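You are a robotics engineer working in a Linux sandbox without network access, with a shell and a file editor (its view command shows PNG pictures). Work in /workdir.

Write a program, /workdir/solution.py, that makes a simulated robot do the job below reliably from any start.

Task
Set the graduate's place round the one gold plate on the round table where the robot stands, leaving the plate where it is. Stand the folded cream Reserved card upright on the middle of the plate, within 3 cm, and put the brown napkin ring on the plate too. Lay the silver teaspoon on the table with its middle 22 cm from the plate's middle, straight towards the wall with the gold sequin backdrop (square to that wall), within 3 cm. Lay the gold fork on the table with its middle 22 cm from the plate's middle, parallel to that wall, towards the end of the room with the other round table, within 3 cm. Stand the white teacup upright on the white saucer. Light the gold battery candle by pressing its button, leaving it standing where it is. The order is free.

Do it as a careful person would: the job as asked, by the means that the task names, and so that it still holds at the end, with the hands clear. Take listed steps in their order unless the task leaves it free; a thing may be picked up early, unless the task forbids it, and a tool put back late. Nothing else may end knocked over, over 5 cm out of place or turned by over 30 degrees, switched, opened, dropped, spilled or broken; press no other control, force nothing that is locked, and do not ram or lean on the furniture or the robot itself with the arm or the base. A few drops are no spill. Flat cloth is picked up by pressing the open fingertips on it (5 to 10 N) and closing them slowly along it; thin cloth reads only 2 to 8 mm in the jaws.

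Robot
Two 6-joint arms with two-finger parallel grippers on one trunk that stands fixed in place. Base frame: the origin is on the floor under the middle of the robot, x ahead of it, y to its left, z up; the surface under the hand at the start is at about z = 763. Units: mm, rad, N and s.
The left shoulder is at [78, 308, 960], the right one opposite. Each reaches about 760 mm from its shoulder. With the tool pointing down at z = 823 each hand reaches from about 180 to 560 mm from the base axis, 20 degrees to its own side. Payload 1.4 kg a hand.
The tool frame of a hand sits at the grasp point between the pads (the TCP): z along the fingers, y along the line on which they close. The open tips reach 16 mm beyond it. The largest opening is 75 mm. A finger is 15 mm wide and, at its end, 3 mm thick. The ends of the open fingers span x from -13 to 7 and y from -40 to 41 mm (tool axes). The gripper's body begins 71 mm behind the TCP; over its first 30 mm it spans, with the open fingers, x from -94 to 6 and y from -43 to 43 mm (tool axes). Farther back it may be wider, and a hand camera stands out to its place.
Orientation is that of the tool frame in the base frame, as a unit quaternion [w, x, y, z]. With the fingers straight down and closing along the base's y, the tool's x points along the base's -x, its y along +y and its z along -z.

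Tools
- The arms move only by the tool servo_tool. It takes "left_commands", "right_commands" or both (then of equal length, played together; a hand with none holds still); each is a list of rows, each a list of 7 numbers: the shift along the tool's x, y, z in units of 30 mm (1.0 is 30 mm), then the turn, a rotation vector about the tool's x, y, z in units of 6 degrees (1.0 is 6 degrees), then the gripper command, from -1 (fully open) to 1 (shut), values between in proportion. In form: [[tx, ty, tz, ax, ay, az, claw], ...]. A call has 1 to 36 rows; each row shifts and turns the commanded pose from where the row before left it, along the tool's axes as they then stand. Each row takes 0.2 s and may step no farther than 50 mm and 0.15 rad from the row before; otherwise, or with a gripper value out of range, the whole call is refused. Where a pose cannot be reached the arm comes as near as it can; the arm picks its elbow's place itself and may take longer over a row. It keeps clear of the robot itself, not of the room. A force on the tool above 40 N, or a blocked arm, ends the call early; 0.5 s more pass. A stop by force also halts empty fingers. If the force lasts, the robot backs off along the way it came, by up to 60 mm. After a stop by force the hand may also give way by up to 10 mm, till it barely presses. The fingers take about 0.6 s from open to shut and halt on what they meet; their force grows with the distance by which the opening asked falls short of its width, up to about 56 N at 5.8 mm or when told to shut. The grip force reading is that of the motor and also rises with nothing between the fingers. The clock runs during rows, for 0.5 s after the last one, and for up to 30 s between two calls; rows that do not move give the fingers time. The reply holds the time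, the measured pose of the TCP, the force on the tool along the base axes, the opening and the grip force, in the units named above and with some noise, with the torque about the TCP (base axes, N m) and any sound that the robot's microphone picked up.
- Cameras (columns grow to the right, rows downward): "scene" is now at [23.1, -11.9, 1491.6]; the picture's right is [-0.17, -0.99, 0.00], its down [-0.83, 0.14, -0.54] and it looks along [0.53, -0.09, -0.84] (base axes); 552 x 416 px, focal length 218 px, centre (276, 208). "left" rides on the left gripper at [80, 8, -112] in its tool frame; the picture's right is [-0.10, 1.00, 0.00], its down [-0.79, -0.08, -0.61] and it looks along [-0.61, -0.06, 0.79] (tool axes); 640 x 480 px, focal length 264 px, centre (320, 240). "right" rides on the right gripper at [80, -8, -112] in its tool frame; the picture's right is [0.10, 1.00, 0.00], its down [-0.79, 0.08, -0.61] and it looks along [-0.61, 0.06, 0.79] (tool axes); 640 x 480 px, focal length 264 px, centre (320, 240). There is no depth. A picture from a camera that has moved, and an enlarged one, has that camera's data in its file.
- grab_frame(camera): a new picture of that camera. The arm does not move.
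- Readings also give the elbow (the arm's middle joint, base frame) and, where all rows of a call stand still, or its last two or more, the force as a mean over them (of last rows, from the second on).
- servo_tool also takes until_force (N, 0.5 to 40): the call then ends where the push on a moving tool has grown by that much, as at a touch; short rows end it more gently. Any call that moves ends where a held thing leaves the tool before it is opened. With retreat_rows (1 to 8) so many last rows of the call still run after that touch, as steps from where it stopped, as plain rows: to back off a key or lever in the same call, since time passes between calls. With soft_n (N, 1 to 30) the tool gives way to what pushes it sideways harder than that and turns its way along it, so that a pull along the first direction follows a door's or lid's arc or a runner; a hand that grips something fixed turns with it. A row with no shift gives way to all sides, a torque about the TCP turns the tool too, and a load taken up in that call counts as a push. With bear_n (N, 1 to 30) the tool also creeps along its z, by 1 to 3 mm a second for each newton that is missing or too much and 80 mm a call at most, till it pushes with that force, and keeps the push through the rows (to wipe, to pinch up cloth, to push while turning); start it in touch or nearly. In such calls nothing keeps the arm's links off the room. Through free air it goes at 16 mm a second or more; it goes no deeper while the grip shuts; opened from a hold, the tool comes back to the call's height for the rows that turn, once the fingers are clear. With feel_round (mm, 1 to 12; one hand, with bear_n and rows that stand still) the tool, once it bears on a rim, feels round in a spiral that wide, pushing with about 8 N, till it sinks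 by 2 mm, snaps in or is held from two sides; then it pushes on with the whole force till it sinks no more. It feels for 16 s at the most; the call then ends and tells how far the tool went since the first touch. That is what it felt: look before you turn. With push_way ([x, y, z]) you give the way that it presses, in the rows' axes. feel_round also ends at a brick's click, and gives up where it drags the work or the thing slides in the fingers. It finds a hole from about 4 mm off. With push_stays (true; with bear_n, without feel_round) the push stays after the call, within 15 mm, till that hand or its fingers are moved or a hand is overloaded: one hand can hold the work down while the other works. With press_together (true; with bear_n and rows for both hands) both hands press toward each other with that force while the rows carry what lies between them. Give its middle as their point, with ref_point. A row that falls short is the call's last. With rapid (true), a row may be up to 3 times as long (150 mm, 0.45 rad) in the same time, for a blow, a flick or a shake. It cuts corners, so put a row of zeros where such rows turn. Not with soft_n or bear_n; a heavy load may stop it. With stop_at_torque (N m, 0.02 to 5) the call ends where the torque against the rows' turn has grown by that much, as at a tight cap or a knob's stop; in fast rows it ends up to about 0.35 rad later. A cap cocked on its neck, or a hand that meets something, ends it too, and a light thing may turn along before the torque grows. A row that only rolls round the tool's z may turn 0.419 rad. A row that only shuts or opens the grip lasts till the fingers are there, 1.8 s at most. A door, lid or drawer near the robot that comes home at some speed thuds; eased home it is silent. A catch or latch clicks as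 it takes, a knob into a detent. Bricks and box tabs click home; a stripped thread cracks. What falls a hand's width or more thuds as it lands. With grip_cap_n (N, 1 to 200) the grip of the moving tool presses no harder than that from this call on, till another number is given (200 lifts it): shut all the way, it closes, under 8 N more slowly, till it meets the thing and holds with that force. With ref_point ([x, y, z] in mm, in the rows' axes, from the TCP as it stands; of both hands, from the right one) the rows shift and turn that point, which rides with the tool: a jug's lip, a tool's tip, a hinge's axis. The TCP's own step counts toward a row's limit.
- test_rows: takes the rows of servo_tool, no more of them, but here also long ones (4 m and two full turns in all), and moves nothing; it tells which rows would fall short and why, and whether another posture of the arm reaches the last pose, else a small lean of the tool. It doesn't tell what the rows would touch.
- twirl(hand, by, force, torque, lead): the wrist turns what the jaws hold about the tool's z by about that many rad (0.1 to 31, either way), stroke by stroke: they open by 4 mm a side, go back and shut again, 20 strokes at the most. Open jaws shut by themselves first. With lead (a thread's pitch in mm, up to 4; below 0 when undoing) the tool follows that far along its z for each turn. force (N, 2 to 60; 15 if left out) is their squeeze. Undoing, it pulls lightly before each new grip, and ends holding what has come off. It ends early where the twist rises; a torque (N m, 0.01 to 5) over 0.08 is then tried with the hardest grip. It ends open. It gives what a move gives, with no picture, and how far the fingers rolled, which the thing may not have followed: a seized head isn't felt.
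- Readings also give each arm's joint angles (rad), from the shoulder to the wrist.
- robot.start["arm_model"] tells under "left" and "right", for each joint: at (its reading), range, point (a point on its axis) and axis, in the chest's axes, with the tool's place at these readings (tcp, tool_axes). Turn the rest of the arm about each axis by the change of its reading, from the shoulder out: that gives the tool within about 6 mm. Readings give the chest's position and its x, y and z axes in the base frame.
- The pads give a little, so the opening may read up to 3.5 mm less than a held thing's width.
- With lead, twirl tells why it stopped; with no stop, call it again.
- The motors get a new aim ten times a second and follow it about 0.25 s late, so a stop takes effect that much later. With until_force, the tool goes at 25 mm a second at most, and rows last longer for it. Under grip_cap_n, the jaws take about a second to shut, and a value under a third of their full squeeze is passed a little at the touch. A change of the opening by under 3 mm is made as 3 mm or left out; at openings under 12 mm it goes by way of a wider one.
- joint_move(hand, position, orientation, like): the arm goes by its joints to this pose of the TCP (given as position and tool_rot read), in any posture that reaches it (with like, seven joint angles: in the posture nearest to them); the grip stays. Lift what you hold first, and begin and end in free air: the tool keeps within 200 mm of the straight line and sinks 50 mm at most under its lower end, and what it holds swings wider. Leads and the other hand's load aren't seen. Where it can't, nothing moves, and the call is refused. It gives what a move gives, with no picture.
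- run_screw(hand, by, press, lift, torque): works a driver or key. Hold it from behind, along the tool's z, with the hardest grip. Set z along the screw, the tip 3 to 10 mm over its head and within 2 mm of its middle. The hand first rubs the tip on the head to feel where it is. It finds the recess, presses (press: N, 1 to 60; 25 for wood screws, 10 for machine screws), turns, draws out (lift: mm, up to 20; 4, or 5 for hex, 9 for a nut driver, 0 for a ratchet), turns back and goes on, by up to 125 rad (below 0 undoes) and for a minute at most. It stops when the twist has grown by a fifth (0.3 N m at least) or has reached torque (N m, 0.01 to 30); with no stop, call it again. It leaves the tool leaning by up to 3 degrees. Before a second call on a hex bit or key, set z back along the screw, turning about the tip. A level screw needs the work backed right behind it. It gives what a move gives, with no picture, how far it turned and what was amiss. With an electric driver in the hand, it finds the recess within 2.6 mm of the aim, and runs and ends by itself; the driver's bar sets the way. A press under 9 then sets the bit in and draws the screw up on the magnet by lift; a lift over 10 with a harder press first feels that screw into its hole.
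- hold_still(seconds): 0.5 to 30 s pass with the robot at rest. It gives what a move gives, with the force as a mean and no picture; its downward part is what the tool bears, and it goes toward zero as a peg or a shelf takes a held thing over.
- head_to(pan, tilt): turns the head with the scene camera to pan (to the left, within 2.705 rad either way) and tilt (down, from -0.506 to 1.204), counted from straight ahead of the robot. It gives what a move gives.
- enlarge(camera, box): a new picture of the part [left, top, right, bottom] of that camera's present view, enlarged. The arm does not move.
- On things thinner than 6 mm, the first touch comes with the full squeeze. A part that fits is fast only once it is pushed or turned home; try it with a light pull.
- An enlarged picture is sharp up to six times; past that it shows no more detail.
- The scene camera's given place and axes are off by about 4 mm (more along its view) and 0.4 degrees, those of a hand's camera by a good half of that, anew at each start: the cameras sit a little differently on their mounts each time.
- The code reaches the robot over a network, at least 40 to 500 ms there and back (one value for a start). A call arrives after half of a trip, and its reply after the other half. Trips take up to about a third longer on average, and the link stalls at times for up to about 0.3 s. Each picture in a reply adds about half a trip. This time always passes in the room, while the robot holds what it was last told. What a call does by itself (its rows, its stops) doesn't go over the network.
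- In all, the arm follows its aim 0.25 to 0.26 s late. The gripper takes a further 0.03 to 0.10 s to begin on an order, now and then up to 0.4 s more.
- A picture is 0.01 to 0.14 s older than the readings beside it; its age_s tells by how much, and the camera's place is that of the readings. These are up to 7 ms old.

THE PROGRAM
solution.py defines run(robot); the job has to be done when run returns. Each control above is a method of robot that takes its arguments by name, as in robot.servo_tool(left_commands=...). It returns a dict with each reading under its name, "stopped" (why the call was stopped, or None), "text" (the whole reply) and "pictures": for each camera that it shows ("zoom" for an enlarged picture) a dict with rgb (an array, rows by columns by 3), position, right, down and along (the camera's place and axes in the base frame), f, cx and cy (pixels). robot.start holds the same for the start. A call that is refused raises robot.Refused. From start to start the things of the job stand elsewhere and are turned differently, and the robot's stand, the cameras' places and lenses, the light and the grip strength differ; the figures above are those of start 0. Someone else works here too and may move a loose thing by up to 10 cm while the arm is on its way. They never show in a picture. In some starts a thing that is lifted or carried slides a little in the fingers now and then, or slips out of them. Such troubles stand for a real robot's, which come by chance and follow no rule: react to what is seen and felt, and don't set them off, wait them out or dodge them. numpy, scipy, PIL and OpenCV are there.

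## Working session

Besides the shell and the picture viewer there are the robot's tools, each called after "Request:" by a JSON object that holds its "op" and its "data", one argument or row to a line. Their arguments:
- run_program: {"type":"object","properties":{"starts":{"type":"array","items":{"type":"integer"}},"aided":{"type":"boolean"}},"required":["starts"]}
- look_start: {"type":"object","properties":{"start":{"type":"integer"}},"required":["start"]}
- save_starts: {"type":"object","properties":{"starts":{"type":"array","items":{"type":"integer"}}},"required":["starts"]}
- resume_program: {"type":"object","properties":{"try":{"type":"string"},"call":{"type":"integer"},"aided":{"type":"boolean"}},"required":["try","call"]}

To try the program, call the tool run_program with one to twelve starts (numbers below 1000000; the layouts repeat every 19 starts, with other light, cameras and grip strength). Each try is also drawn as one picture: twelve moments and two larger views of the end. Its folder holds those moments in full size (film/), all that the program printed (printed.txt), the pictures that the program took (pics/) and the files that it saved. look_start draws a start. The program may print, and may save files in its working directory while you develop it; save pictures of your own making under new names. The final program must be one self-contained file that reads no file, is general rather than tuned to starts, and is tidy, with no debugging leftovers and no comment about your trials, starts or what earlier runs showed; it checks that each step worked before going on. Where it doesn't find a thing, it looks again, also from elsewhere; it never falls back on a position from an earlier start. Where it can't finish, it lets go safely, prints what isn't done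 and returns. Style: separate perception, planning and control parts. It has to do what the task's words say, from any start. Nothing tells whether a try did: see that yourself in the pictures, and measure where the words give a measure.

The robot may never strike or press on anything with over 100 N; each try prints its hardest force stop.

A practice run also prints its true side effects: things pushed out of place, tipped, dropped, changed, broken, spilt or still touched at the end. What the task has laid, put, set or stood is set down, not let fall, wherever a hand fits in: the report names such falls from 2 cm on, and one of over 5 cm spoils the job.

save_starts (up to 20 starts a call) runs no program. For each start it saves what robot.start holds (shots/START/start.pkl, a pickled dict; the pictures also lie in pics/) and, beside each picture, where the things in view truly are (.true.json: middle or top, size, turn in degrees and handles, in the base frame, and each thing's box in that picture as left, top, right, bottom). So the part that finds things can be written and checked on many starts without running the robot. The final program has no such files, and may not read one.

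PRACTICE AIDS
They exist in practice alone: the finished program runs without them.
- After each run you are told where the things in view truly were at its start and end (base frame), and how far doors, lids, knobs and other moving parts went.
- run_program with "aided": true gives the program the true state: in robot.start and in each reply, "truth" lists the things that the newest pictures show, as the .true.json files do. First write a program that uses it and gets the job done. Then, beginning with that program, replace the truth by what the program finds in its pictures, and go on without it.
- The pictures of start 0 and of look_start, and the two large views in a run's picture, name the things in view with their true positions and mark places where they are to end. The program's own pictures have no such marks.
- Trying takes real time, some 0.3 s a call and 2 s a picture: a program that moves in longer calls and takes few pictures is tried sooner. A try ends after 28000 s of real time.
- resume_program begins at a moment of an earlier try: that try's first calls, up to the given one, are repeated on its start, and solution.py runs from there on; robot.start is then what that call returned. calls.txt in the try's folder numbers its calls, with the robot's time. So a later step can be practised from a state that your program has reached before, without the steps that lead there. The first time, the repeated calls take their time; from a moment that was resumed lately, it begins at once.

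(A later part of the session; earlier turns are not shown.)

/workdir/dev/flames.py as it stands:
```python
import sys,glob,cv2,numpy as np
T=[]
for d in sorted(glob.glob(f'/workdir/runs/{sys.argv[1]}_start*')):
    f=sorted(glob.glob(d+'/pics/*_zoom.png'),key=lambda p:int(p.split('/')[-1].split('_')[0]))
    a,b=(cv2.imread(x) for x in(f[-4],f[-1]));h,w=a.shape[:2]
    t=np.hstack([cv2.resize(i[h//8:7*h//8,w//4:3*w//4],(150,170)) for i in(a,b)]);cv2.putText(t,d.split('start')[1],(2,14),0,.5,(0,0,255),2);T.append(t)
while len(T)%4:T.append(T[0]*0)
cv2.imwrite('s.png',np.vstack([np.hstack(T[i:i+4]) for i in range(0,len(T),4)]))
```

Request:
{"op": "run_program", "data": {
  "starts": [212,213,214,215,216,217,218,219,220,221,222,223]
}}

```text
start 212: the program ran to its end; ended at 404 s after 264 calls; force stops 0; side effects: none; picture: runs/034_start212/film.png
truly, at the start (base frame, mm): table card middle [460.0, 53.0, 791.0], turned 0.0 degrees; charger top [361.0, -177.0, 767.0], turned -135.0 degrees; teaspoon middle [306.0, -460.0, 770.0], turned 0.0 degrees; front round table top [955.0, -177.0, 763.0], turned -135.0 degrees; fork middle [532.0, 222.0, 771.0], turned 0.0 degrees; napkin ring middle [643.0, 156.0, 777.0], turned 4.0 degrees; teacup middle [465.0, -593.0, 794.0], turned 71.0 degrees; saucer top [568.0, -419.0, 769.0], turned 152.0 degrees; charger plate middle [361.0, -177.0, 772.0], turned -135.0 degrees; battery candle middle [580.0, -170.0, 825.0], turned -90.0 degrees; saucer middle [568.0, -419.0, 773.0], turned 152.0 degrees
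truly, at the end (base frame, mm): table card middle [363.0, -175.0, 795.0], turned 70.0 degrees; charger top [361.0, -177.0, 767.0], turned -135.0 degrees; teaspoon middle [520.0, -329.0, 770.0], turned 38.0 degrees; front round table top [955.0, -177.0, 763.0], turned -135.0 degrees; fork middle [519.0, -22.0, 771.0], turned -30.0 degrees; napkin ring middle [313.0, -137.0, 781.0], turned -9.0 degrees; teacup middle [577.0, -413.0, 800.0], turned 71.0 degrees; saucer top [568.0, -419.0, 769.0], turned 152.0 degrees; gold candle button middle [561.0, -170.0, 858.0], slid to -0.0 (shut 0.0, open 2.0)
truly, parts that move: gold candle button slides from 0 (shut) to 2 (open) mm: -0 at the start, -0 to 1.1 on the way, -0 at the end
Setback: the right arm was stopped: stopped in row 5 (right hand): the held thing left the tool; the commanded pose is now the measured one.
The place is set.

start 213: the program ran to its end; ended at 425 s after 267 calls; force stops 0; side effects: none; picture: runs/034_start213/film.png
truly, at the start (base frame, mm): table card middle [568.0, 87.0, 791.0], turned 0.0 degrees; charger top [431.0, -106.0, 767.0], turned -135.0 degrees; teaspoon middle [417.0, -346.0, 770.0], turned 0.0 degrees; front round table top [1025.0, -106.0, 763.0], turned -135.0 degrees; fork middle [496.0, 276.0, 771.0], turned 0.0 degrees; napkin ring middle [663.0, 202.0, 777.0], turned -163.0 degrees; teacup middle [494.0, -546.0, 794.0], turned 172.0 degrees; saucer top [666.0, -397.0, 769.0], turned 146.0 degrees; gold candle button middle [632.0, -99.0, 858.0], slid to -0.0 (shut 0.0, open 2.0); charger plate middle [431.0, -106.0, 772.0], turned -135.0 degrees; battery candle middle [651.0, -99.0, 825.0], turned -90.0 degrees; saucer middle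 [666.0, -397.0, 773.0], turned 146.0 degrees
truly, at the end (base frame, mm): table card middle [436.0, -102.0, 795.0], turned 20.0 degrees; charger top [431.0, -106.0, 767.0], turned -135.0 degrees; teaspoon middle [590.0, -261.0, 770.0], turned 19.0 degrees; front round table top [1025.0, -106.0, 763.0], turned -135.0 degrees; fork middle [588.0, 50.0, 771.0], turned -41.0 degrees; napkin ring middle [402.0, -50.0, 781.0], turned -173.0 degrees; teacup middle [656.0, -396.0, 800.0], turned 173.0 degrees; gold candle button middle [632.0, -99.0, 858.0], slid to -0.0 (shut 0.0, open 2.0)
truly, parts that move: gold candle button slides from 0 (shut) to 2 (open) mm: -0 at the start, -0 to 0.9 on the way, -0 at the end
Setback: the card is not where it was.
Setback: the fork has been moved.
The place is set.

start 214: the program ran to its end; ended at 365 s after 277 calls; force stops 0; side effects: none; picture: runs/034_start214/film.png
truly, at the start (base frame, mm): table card middle [516.0, 55.0, 791.0], turned 0.0 degrees; charger top [396.0, -212.0, 767.0], turned -135.0 degrees; teaspoon middle [355.0, -525.0, 770.0], turned 0.0 degrees; front round table top [990.0, -212.0, 763.0], turned -135.0 degrees; fork middle [441.0, 214.0, 771.0], turned 0.0 degrees; napkin ring middle [665.0, 158.0, 777.0], turned -50.0 degrees; teacup middle [473.0, -659.0, 794.0], turned -125.0 degrees; saucer top [664.0, -529.0, 769.0], turned 150.0 degrees; gold candle button middle [596.0, -205.0, 858.0], slid to -0.0 (shut 0.0, open 2.0); charger plate middle [396.0, -212.0, 772.0], turned -135.0 degrees; battery candle middle [615.0, -205.0, 825.0], turned -90.0 degrees
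truly, at the end (base frame, mm): table card middle [398.0, -210.0, 795.0], turned 60.0 degrees; charger top [396.0, -212.0, 767.0], turned -135.0 degrees; teaspoon middle [549.0, -371.0, 770.0], turned 19.0 degrees; front round table top [990.0, -212.0, 763.0], turned -135.0 degrees; fork middle [558.0, -62.0, 771.0], turned -42.0 degrees; napkin ring middle [345.0, -169.0, 781.0], turned -58.0 degrees; teacup middle [662.0, -538.0, 800.0], turned -125.0 degrees; saucer top [664.0, -529.0, 769.0], turned 150.0 degrees; gold candle button middle [597.0, -204.0, 858.0], slid to -0.0 (shut 0.0, open 2.0)
truly, parts that move: gold candle button slides from 0 (shut) to 2 (open) mm: -0 at the start, -0 to 1.2 on the way, -0 at the end
The place is set.

start 215: the program ran to its end; ended at 459 s after 286 calls; force stops 0; side effects: none; picture: runs/034_start215/film.png
truly, at the start (base frame, mm): table card middle [577.0, 76.0, 791.0], turned 0.0 degrees; charger top [396.0, -141.0, 767.0], turned -135.0 degrees; teaspoon middle [382.0, -382.0, 770.0], turned 0.0 degrees; front round table top [990.0, -141.0, 763.0], turned -135.0 degrees; fork middle [469.0, 257.0, 771.0], turned 0.0 degrees; napkin ring middle [616.0, 221.0, 777.0], turned 1.0 degrees; teacup middle [495.0, -616.0, 794.0], turned -8.0 degrees; saucer top [643.0, -406.0, 769.0], turned -40.0 degrees; gold candle button middle [596.0, -134.0, 858.0], slid to -0.0 (shut 0.0, open 2.0); charger plate middle [396.0, -141.0, 772.0], turned -135.0 degrees; battery candle middle [615.0, -134.0, 825.0], turned -90.0 degrees; saucer middle [643.0, -406.0, 773.0], turned -40.0 degrees
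truly, at the end (base frame, mm): table card middle [400.0, -138.0, 795.0], turned -110.0 degrees; charger top [396.0, -141.0, 767.0], turned -135.0 degrees; teaspoon middle [550.0, -298.0, 770.0], turned 20.0 degrees; front round table top [990.0, -141.0, 763.0], turned -135.0 degrees; fork middle [553.0, 12.0, 771.0], turned -30.0 degrees; napkin ring middle [336.0, -121.0, 781.0], turned -3.0 degrees; teacup middle [662.0, -410.0, 800.0], turned -10.0 degrees; saucer top [643.0, -406.0, 769.0], turned -41.0 degrees; gold candle button middle [597.0, -134.0, 858.0], slid to -0.0 (shut 0.0, open 2.0)
truly, parts that move: gold candle button slides from 0 (shut) to 2 (open) mm: -0 at the start, -0 to 1.8 on the way, -0 at the end
Setback: the left arm was stopped: stopped in row 2 (left hand): the held thing left the tool; the commanded pose is now the measured one.
Setback: the left arm was stopped: stopped in row 16 (left hand): the held thing left the tool; the commanded pose is now the measured one.
The place is set.

start 216: the program ran to its end; ended at 431 s after 281 calls; force stops 0; side effects: none; picture: runs/034_start216/film.png
truly, at the start (base frame, mm): table card middle [474.0, 78.0, 791.0], turned 0.0 degrees; charger top [396.0, -141.0, 767.0], turned -135.0 degrees; teaspoon middle [348.0, -440.0, 770.0], turned 0.0 degrees; front round table top [990.0, -141.0, 763.0], turned -135.0 degrees; fork middle [467.0, 324.0, 771.0], turned 0.0 degrees; napkin ring middle [624.0, 188.0, 777.0], turned 114.0 degrees; teacup middle [491.0, -566.0, 794.0], turned 155.0 degrees; gold candle button middle [596.0, -134.0, 858.0], slid to -0.0 (shut 0.0, open 2.0); charger plate middle [396.0, -141.0, 772.0], turned -135.0 degrees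; battery candle middle [615.0, -134.0, 825.0], turned -90.0 degrees
truly, at the end (base frame, mm): table card middle [401.0, -138.0, 795.0], turned 70.0 degrees; charger top [396.0, -141.0, 767.0], turned -135.0 degrees; teaspoon middle [550.0, -297.0, 770.0], turned 19.0 degrees; front round table top [990.0, -141.0, 763.0], turned -135.0 degrees; fork middle [555.0, 11.0, 771.0], turned -31.0 degrees; napkin ring middle [337.0, -120.0, 781.0], turned 108.0 degrees; teacup middle [638.0, -460.0, 800.0], turned 166.0 degrees; saucer top [642.0, -462.0, 769.0], turned -29.0 degrees; gold candle button middle [596.0, -134.0, 858.0], slid to -0.0 (shut 0.0, open 2.0)
truly, parts that move: gold candle button slides from 0 (shut) to 2 (open) mm: -0 at the start, -0 to 1.8 on the way, -0 at the end
Setback: the right arm was stopped: stopped in row 19 (right hand): the held thing left the tool; the commanded pose is now the measured one.
Setback: the ring is not where it was.
The place is set.

start 217: the program ran to its end; ended at 344 s after 251 calls; force stops 0; side effects: none; picture: runs/034_start217/film.png
truly, at the start (base frame, mm): table card middle [438.0, 43.0, 791.0], turned 0.0 degrees; charger top [361.0, -177.0, 767.0], turned -135.0 degrees; teaspoon middle [347.0, -417.0, 770.0], turned 0.0 degrees; front round table top [955.0, -177.0, 763.0], turned -135.0 degrees; fork middle [447.0, 228.0, 771.0], turned 0.0 degrees; napkin ring middle [580.0, 186.0, 777.0], turned 84.0 degrees; teacup middle [419.0, -625.0, 794.0], turned -178.0 degrees; gold candle button middle [561.0, -170.0, 858.0], slid to -0.0 (shut 0.0, open 2.0); charger plate middle [361.0, -177.0, 772.0], turned -135.0 degrees; battery candle middle [580.0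, -170.0, 825.0], turned -90.0 degrees
truly, at the end (base frame, mm): table card middle [362.0, -173.0, 795.0], turned 70.0 degrees; charger top [361.0, -177.0, 767.0], turned -135.0 degrees; teaspoon middle [516.0, -331.0, 770.0], turned 20.0 degrees; front round table top [955.0, -177.0, 763.0], turned -135.0 degrees; fork middle [518.0, -24.0, 771.0], turned -31.0 degrees; napkin ring middle [300.0, -155.0, 781.0], turned 88.0 degrees; teacup middle [608.0, -510.0, 800.0], turned 180.0 degrees; saucer top [616.0, -511.0, 769.0], turned -43.0 degrees; gold candle button middle [561.0, -170.0, 858.0], slid to -0.0 (shut 0.0, open 2.0)
truly, parts that move: gold candle button slides from 0 (shut) to 2 (open) mm: -0 at the start, -0 to 1.9 on the way, -0 at the end
The place is set.

start 218: the program ran to its end; ended at 434 s after 260 calls; force stops 0; side effects: none; picture: runs/034_start218/film.png
truly, at the start (base frame, mm): table card middle [484.0, 55.0, 791.0], turned 0.0 degrees; charger top [361.0, -177.0, 767.0], turned -135.0 degrees; teaspoon middle [346.0, -417.0, 770.0], turned 0.0 degrees; front round table top [955.0, -177.0, 763.0], turned -135.0 degrees; fork middle [416.0, 259.0, 771.0], turned 0.0 degrees; napkin ring middle [587.0, 199.0, 777.0], turned -79.0 degrees; teacup middle [427.0, -606.0, 794.0], turned -37.0 degrees; gold candle button middle [561.0, -170.0, 858.0], slid to -0.0 (shut 0.0, open 2.0); charger plate middle [361.0, -177.0, 772.0], turned -135.0 degrees; battery candle middle [580.0, -170.0, 825.0], turned -90.0 degrees; saucer middle [573.0, -444.0, 773.0], turned -43.0 degrees
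truly, at the end (base frame, mm): table card middle [367.0, -176.0, 795.0], turned 60.0 degrees; charger top [361.0, -177.0, 767.0], turned -135.0 degrees; teaspoon middle [517.0, -333.0, 770.0], turned 19.0 degrees; front round table top [955.0, -177.0, 763.0], turned -135.0 degrees; fork middle [517.0, -24.0, 771.0], turned -31.0 degrees; napkin ring middle [312.0, -137.0, 781.0], turned -68.0 degrees; teacup middle [584.0, -452.0, 800.0], turned -38.0 degrees; saucer top [573.0, -444.0, 769.0], turned -43.0 degrees; gold candle button middle [561.0, -170.0, 858.0], slid to -0.0 (shut 0.0, open 2.0)
truly, parts that move: gold candle button slides from 0 (shut) to 2 (open) mm: -0 at the start, -0 to 1.2 on the way, -0 at the end
Setback: the ring is not where it was.
The place is set.

start 219: the program ran to its end; ended at 583 s after 360 calls; force stops 1, the hardest at 40 N; side effects: none; picture: runs/034_start219/film.png
truly, at the start (base frame, mm): table card middle [509.0, 113.0, 791.0], turned 0.0 degrees; charger top [431.0, -106.0, 767.0], turned -135.0 degrees; teaspoon middle [417.0, -346.0, 770.0], turned 0.0 degrees; front round table top [1025.0, -106.0, 763.0], turned -135.0 degrees; fork middle [554.0, 307.0, 771.0], turned 0.0 degrees; napkin ring middle [728.0, 225.0, 777.0], turned -73.0 degrees; teacup middle [504.0, -541.0, 794.0], turned -149.0 degrees; gold candle button middle [632.0, -99.0, 858.0], slid to -0.0 (shut 0.0, open 2.0); charger plate middle [431.0, -106.0, 772.0], turned -135.0 degrees; battery candle middle [651.0, -99.0, 825.0], turned -90.0 degrees
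truly, at the end (base frame, mm): table card middle [432.0, -107.0, 795.0], turned 70.0 degrees; charger top [431.0, -106.0, 767.0], turned -135.0 degrees; teaspoon middle [590.0, -260.0, 770.0], turned 20.0 degrees; fork middle [590.0, 48.0, 771.0], turned -31.0 degrees; napkin ring middle [373.0, -86.0, 781.0], turned -90.0 degrees; teacup middle [660.0, -450.0, 800.0], turned -149.0 degrees; gold candle button middle [632.0, -99.0, 858.0], slid to -0.0 (shut 0.0, open 2.0)
truly, parts that move: gold candle button slides from 0 (shut) to 2 (open) mm: -0 at the start, -0 to 0.8 on the way, -0 at the end
Setback: the right arm was stopped: stopped in row 5 (right hand): the held thing left the tool; the commanded pose is now the measured one.
Setback: the right arm was stopped: stopped in row 3 (right hand): the force on the tool passed its limit at 40 N (the readings are from after the stop); the commanded pose is now the measured one.
Setback: the left arm was stopped: stopped in row 10 (left hand): the held thing left the tool; the commanded pose is now the measured one.
The place is set.

start 220: the program ran to its end; ended at 404 s after 274 calls; force stops 0; side effects: none; picture: runs/034_start220/film.png
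truly, at the start (base frame, mm): table card middle [538.0, 120.0, 791.0], turned 0.0 degrees; charger top [431.0, -106.0, 767.0], turned -135.0 degrees; teaspoon middle [417.0, -346.0, 770.0], turned 0.0 degrees; front round table top [1025.0, -106.0, 763.0], turned -135.0 degrees; fork middle [587.0, 313.0, 771.0], turned 0.0 degrees; napkin ring middle [684.0, 202.0, 777.0], turned -28.0 degrees; teacup middle [518.0, -554.0, 794.0], turned 140.0 degrees; gold candle button middle [632.0, -99.0, 858.0], slid to -0.0 (shut 0.0, open 2.0); charger plate middle [431.0, -106.0, 772.0], turned -135.0 degrees; battery candle middle [651.0, -99.0, 825.0], turned -90.0 degrees
truly, at the end (base frame, mm): table card middle [432.0, -110.0, 795.0], turned -101.0 degrees; charger top [431.0, -106.0, 767.0], turned -135.0 degrees; teaspoon middle [584.0, -262.0, 770.0], turned 20.0 degrees; front round table top [1025.0, -106.0, 763.0], turned -135.0 degrees; fork middle [587.0, 48.0, 771.0], turned -41.0 degrees; napkin ring middle [368.0, -86.0, 781.0], turned -29.0 degrees; teacup middle [645.0, -396.0, 800.0], turned 149.0 degrees; gold candle button middle [632.0, -99.0, 858.0], slid to -0.0 (shut 0.0, open 2.0)
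truly, parts that move: gold candle button slides from 0 (shut) to 2 (open) mm: -0 at the start, -0 to 0.7 on the way, -0 at the end
Setback: the right arm was stopped: stopped in row 3 (right hand): the held thing left the tool; the commanded pose is now the measured one.
The place is set.

start 221: the program ran to its end; ended at 373 s after 295 calls; force stops 0; side effects: none; picture: runs/034_start221/film.png
truly, at the start (base frame, mm): table card middle [438.0, 43.0, 791.0], turned 0.0 degrees; charger top [361.0, -177.0, 767.0], turned -135.0 degrees; teaspoon middle [347.0, -417.0, 770.0], turned 0.0 degrees; front round table top [955.0, -177.0, 763.0], turned -135.0 degrees; fork middle [448.0, 244.0, 771.0], turned 0.0 degrees; napkin ring middle [555.0, 111.0, 777.0], turned -87.0 degrees; teacup middle [412.0, -623.0, 794.0], turned -144.0 degrees; saucer top [605.0, -509.0, 769.0], turned 85.0 degrees; gold candle button middle [561.0, -170.0, 858.0], slid to -0.0 (shut 0.0, open 2.0); charger plate middle [361.0, -177.0, 772.0], turned -135.0 degrees; battery candle middle [580.0, -170.0, 825.0], turned -90.0 degrees; saucer middle [605.0, -509.0, 773.0], turned 85.0 degrees
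truly, at the end (base frame, mm): table card middle [362.0, -177.0, 795.0], turned 69.0 degrees; charger top [361.0, -177.0, 767.0], turned -135.0 degrees; teaspoon middle [519.0, -332.0, 770.0], turned 17.0 degrees; front round table top [955.0, -177.0, 763.0], turned -135.0 degrees; fork middle [519.0, -25.0, 771.0], turned -31.0 degrees; napkin ring middle [313.0, -136.0, 781.0], turned -86.0 degrees; teacup middle [599.0, -513.0, 800.0], turned -138.0 degrees; saucer top [605.0, -509.0, 769.0], turned 85.0 degrees; gold candle button middle [562.0, -170.0, 858.0], slid to -0.0 (shut 0.0, open 2.0)
truly, parts that move: gold candle button slides from 0 (shut) to 2 (open) mm: -0 at the start, -0 to 1.2 on the way, -0 at the end
The place is set.

start 222: the program ran to its end; ended at 388 s after 299 calls; force stops 0; side effects: none; picture: runs/034_start222/film.png
truly, at the start (base frame, mm): table card middle [564.0, 0.0, 791.0], turned 0.0 degrees; charger top [396.0, -212.0, 767.0], turned -135.0 degrees; teaspoon middle [382.0, -452.0, 770.0], turned 0.0 degrees; front round table top [990.0, -212.0, 763.0], turned -135.0 degrees; fork middle [477.0, 235.0, 771.0], turned 0.0 degrees; napkin ring middle [672.0, 83.0, 777.0], turned 148.0 degrees; teacup middle [521.0, -679.0, 794.0], turned -91.0 degrees; saucer top [674.0, -549.0, 769.0], turned -148.0 degrees; gold candle button middle [596.0, -205.0, 858.0], slid to -0.0 (shut 0.0, open 2.0); charger plate middle [396.0, -212.0, 772.0], turned -135.0 degrees; battery candle middle [615.0, -205.0, 825.0], turned -90.0 degrees
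truly, at the end (base frame, mm): table card middle [400.0, -210.0, 795.0], turned 50.0 degrees; charger top [396.0, -212.0, 767.0], turned -135.0 degrees; teaspoon middle [551.0, -368.0, 770.0], turned 22.0 degrees; front round table top [990.0, -212.0, 763.0], turned -135.0 degrees; fork middle [555.0, -60.0, 771.0], turned -40.0 degrees; napkin ring middle [349.0, -171.0, 781.0], turned 161.0 degrees; teacup middle [674.0, -560.0, 800.0], turned -105.0 degrees; saucer top [674.0, -549.0, 769.0], turned -148.0 degrees; gold candle button middle [596.0, -205.0, 858.0], slid to -0.0 (shut 0.0, open 2.0)
truly, parts that move: gold candle button slides from 0 (shut) to 2 (open) mm: -0 at the start, -0 to 1.3 on the way, -0 at the end
Setback: the left arm was stopped: stopped in row 6 (left hand): the held thing left the tool; the commanded pose is now the measured one.
Setback: the right arm was stopped: stopped in row 1 (right hand): the held thing left the tool; the commanded pose is now the measured one.
The place is set.

start 223: the program ran to its end; ended at 327 s after 243 calls; force stops 0; side effects: none; picture: runs/034_start223/film.png
truly, at the start (base frame, mm): table card middle [539.0, 84.0, 791.0], turned 0.0 degrees; charger top [431.0, -177.0, 767.0], turned -135.0 degrees; teaspoon middle [374.0, -456.0, 770.0], turned 0.0 degrees; front round table top [1025.0, -177.0, 763.0], turned -135.0 degrees; fork middle [461.0, 245.0, 771.0], turned 0.0 degrees; napkin ring middle [699.0, 110.0, 777.0], turned -6.0 degrees; teacup middle [477.0, -621.0, 794.0], turned -88.0 degrees; gold candle button middle [632.0, -170.0, 858.0], slid to -0.0 (shut 0.0, open 2.0); charger plate middle [431.0, -177.0, 772.0], turned -135.0 degrees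; battery candle middle [651.0, -170.0, 825.0], turned -90.0 degrees
truly, at the end (base frame, mm): table card middle [437.0, -172.0, 795.0], turned 69.0 degrees; charger top [431.0, -177.0, 767.0], turned -135.0 degrees; teaspoon middle [588.0, -333.0, 770.0], turned 19.0 degrees; front round table top [1025.0, -177.0, 763.0], turned -135.0 degrees; fork middle [590.0, -26.0, 771.0], turned -41.0 degrees; napkin ring middle [373.0, -157.0, 781.0], turned -9.0 degrees; teacup middle [666.0, -455.0, 800.0], turned -84.0 degrees; gold candle button middle [632.0, -170.0, 858.0], slid to -0.0 (shut 0.0, open 2.0)
truly, parts that move: gold candle button slides from 0 (shut) to 2 (open) mm: -0 at the start, -0 to 1.1 on the way, -0 at the end
The place is set.
```

```bash
cd /workdir/dev; python3 flames.py 034; cp s.png fl034.png; awk '$1>=60 && $1<=135' ../runs/034_start219/calls.txt | cut -c1-110 | awk '{printf "%s:%s:%s | ",$1,$2,substr($4,1,5)}'; echo; grep -h "force on the tool passed" -B6 -A3 ../runs/0[12]*/log.txt | grep -v TEXT | cut -c1-170 | head -40
```

```text
60:105.2:servo | 61:106.2:servo | 62:107.3:servo | 63:111.1:servo | 64:113.0:servo | 65:114.0:servo | 66:118.7:servo | 67:120.0:hold_ | 68:120.3:grab_ | 69:123.0:servo | 70:124.4:hold_ | 71:126.2:servo | 72:127.6:servo | 73:135.1:servo | 74:135.5:enlar | 75:136.0:enlar | 76:136.6:enlar | 77:137.3:enlar | 78:138.8:servo | 79:146.4:servo | 80:147.7:hold_ | 81:148.1:grab_ | 82:150.0:servo | 83:151.4:hold_ | 84:151.7:grab_ | 85:153.7:servo | 86:154.8:servo | 87:155.8:servo | 88:157.0:servo | 89:160.8:servo | 90:162.1:hold_ | 91:164.6:servo | 92:166.1:servo | 93:174.1:servo | 94:174.4:enlar | 95:175.0:enlar | 96:175.6:enlar | 97:176.2:enlar | 98:178.0:servo | 99:185.7:servo | 100:187.2:hold_ | 101:187.5:grab_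 | 102:189.5:servo | 103:190.8:hold_ | 104:191.2:grab_ | 105:192.8:servo | 106:194.1:hold_ | 107:194.4:grab_ | 108:195.8:servo | 109:197.2:hold_ | 110:197.5:grab_ | 111:199.5:servo | 112:200.6:servo | 113:201.6:servo | 114:202.7:servo | 115:207.1:servo | 116:208.8:servo | 117:210.3:servo | 118:211.6:hold_ | 119:212.0:grab_ | 120:215.5:servo | 121:216.8:hold_ | 122:217.1:grab_ | 123:218.7:servo | 124:219.9:servo | 125:221.0:servo | 126:222.1:servo | 127:223.2:servo | 128:224.2:servo | 129:225.2:servo | 130:227.1:servo | 131:228.6:servo | 132:235.6:servo | 133:236.0:enlar | 134:236.5:enlar | 135:237.1:enlar | 
   look 109 innov [-0.7 -0.   0.4  0.5  1.1 -1.1] candle:0.70[0.8 0.5] fork:0.56[-0.3 -0.4] card:0.83[-0.9 -1.1]
    110 r at [453.  61. 837.   1.  25.  -0.] miss [-0.6  1.  -0.4] lead [-0.3  0.6  0.3 -0.5] m 0.26 w 44.0
   look 112 innov [-0.  -0.1 -0.3  0.7  1.4 -0.3] plate:0.00[-0.  -1.2] candle:0.68[-1.6  2. ] fork:0.63[ 0.6 -0.2] card:0.85[-0.1  1.3]
    113 r at [455.  63. 817.   1.  25.  -0.] miss [1.9 1.2 1.7] lead [-0.3  0.3  1.5 -1.2] m 0.28 w 44.0
    114 r at [450.  60. 804.   1.  24.  -0.] miss [-3.7 -2.  -8.8] lead [-0.2 -0.9  0.1 -0.2] m 0.29 w 44.0
   lower -> False [-3.7 -2.   0.9]
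   STOP 115 stopped in row 3 (right hand): the force on the tool passed its limit at 40 N (the readings are from after the stop); the commanded pose is now the measured o
SETBACK the right arm was stopped: stopped in row 3 (right hand): the force on the tool passed its limit at 40 N (the readings are from after the stop); the commanded pos
    117 open w 34.0
--
    59 l at [546.  69. 811.  -0.  30.   0.] miss [-0.3 -1.   0.3] lead [-0.   0.6  0.7 -0.5] m 0.35 w 46.1
    60 l at [547.  71. 805.   0.  30.   0.] miss [-0.2  1.1 -2.1] lead [ 0.2  0.4  0.6 -0.4] m 0.36 w 46.1
    61 l at [547.  70. 802.   0.  30.   0.] miss [0.4 0.3 0.9] lead [-0.1  0.6  0.6 -0.4] m 0.36 w 46.1
    62 l at [546.  69. 799.   0.  30.  -0.] miss [-0.5 -0.9  0.4] lead [ 0.   0.6  0.7 -0.6] m 0.36 w 46.1
   lower -> False [-0.5 -0.9  0.4]
    63 shut w 13.3 16.3 [549.4  66.6 801.6  -0.2  30.9  -0.6]
   STOP 64 stopped in row 4 (left hand): the force on the tool passed its limit at 40 N (the readings are from after the stop); the commanded pose is now the measured one
SETBACK the left arm was stopped: stopped in row 4 (left hand): the force on the tool passed its limit at 40 N (the readings are from after the stop); the commanded pose 
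    66 open w 36.0
    67 l at [545.  71. 850.  -0.  29.   0.] miss [ -2.    1.3 -10.5] lead [-0.  -1.6 -0.7  0.6] m 0.32 w 36.0
    68 l at [148. 551. 990.  68.  16.   1.] miss [-1.7  0.6  5.2] lead [ 0.6 -0.6  0.5  0.4] m 0.41 w 36.0
--
   look 58 innov [-0.1 -0.  -0.2  1.2  1.3 -0.7] plate:0.00[-0.9 -1.3] candle:0.61[0.  0.8] ring:0.44[1.7 0.3] fork:0.25[-1.  1.] card:0.86[0.5 1.1]
    59 r at [484.  44. 812.  -0.  25.   0.] miss [-0.4  2.3  1.1] lead [-0.2  0.4  0.9 -0.8] m 0.24 w 46.0
    60 r at [483.  41. 805.  -0.  25.  -0.] miss [-1.4 -0.5 -3.4] lead [-0.3  0.3  0.3 -0.4] m 0.25 w 46.0
    61 r at [486.  42. 803.  -0.  25.   0.] miss [0.8 0.8 2.5] lead [-0.3  0.8  0.2 -0.2] m 0.25 w 46.0
    62 r at [484.  42. 800.  -0.  25.  -0.] miss [-0.4 -0.2  0.7] lead [-0.3  0.8 -0.2 -0.1] m 0.25 w 46.0
   lower -> False [-0.4 -0.2  0.9]
   STOP 63 stopped in row 5 (right hand): the force on the tool passed its limit at 40 N (the readings are from after the stop); the commanded pose is now the measured on
SETBACK the right arm was stopped: stopped in row 5 (right hand): the force on the tool passed its limit at 40 N (the readings are from after the stop); the commanded pos
    65 r at [489.  44. 824.  -0.  26.   1.] miss [-2.  -1.8 -0.9] lead [ 0.  -0.9  0.1 -0.7] m 0.23 w 6.1
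    66 open w 35.7
Traceback (most recent call last):
--
    r = orig(self, *a, **k); after(self, r, *a, **k); return r
  File "solution.py", line 1311, in shut
    self.send([[0] * 6 + [1.0]] * 5, grip_cap_n=force)
    ~~~~~~~~~^^^^^^^^^^^^^^^^^^^^^^^^^^^^^^^^^^^^^^^^^
  File "solution.py", line 1218, in send
    raise Setback(f'the {self.hand} arm was stopped: {trouble}')
```

View /workdir/dev/fl034.png

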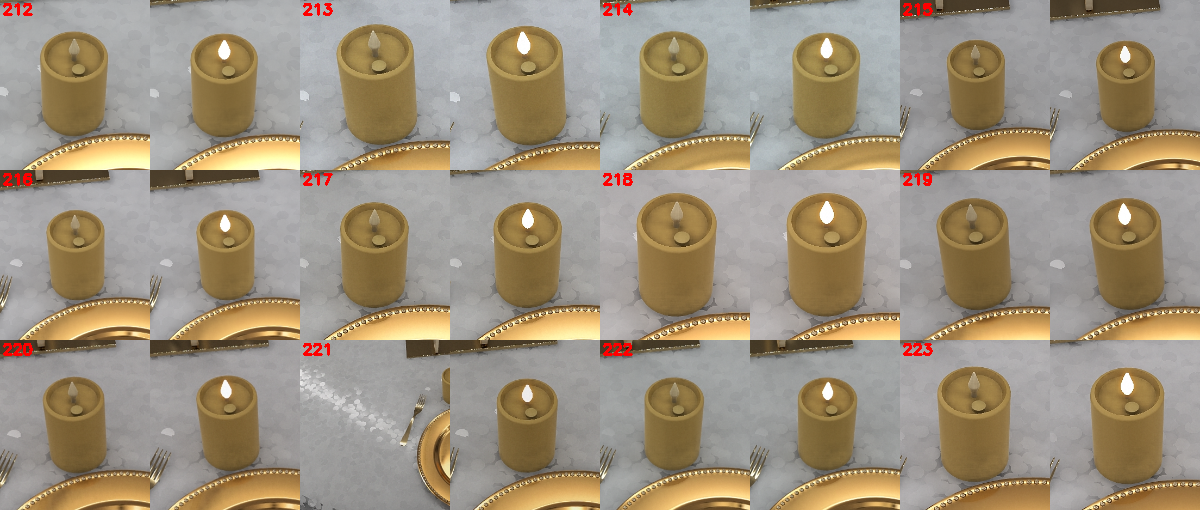

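View /workdir/runs/034_start219/film.png

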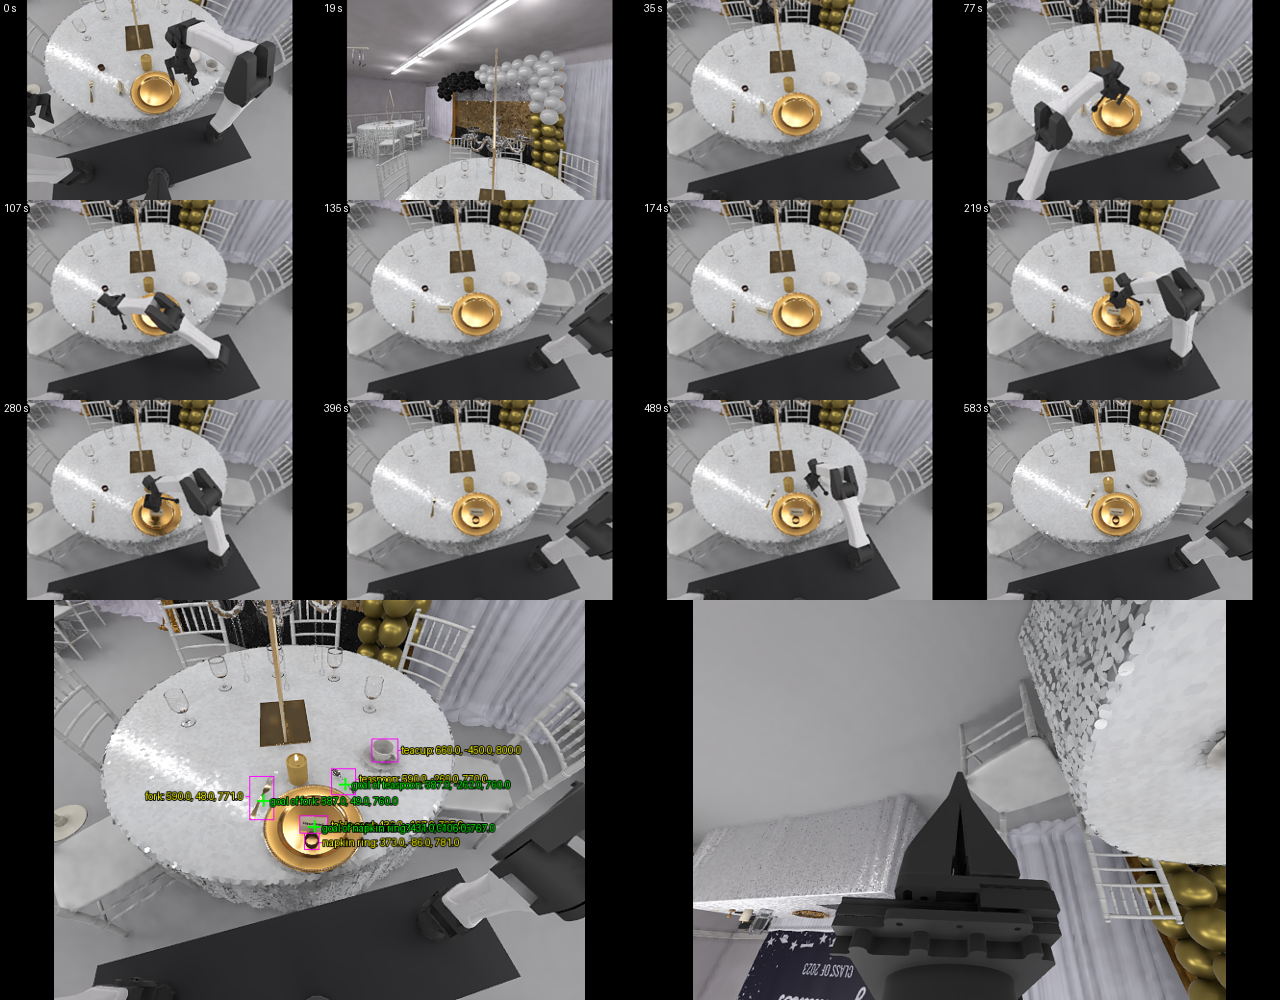

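```bash
cd /workdir; cmp dev/sol_final1.py solution.py && cmp runs/034_start223/solution.py solution.py && cmp runs/033_start200/solution.py solution.py && echo "same file"; echo tries $(ls -d runs/03[34]_start* | wc -l) set $(grep -l "The place is set" runs/03[34]_start*/printed.txt | wc -l) slips $(cat runs/03[34]_start*/printed.txt | grep -c "left the tool") in $(grep -l "left the tool" runs/03[34]_start*/printed.txt | wc -l) force $(cat runs/03[34]_start*/printed.txt | grep -c "passed its limit"); grep -c "open(\|pickle\|truth" solution.py
```

```text
same file
tries 24 set 24 slips 16 in 12 force 1
0
```

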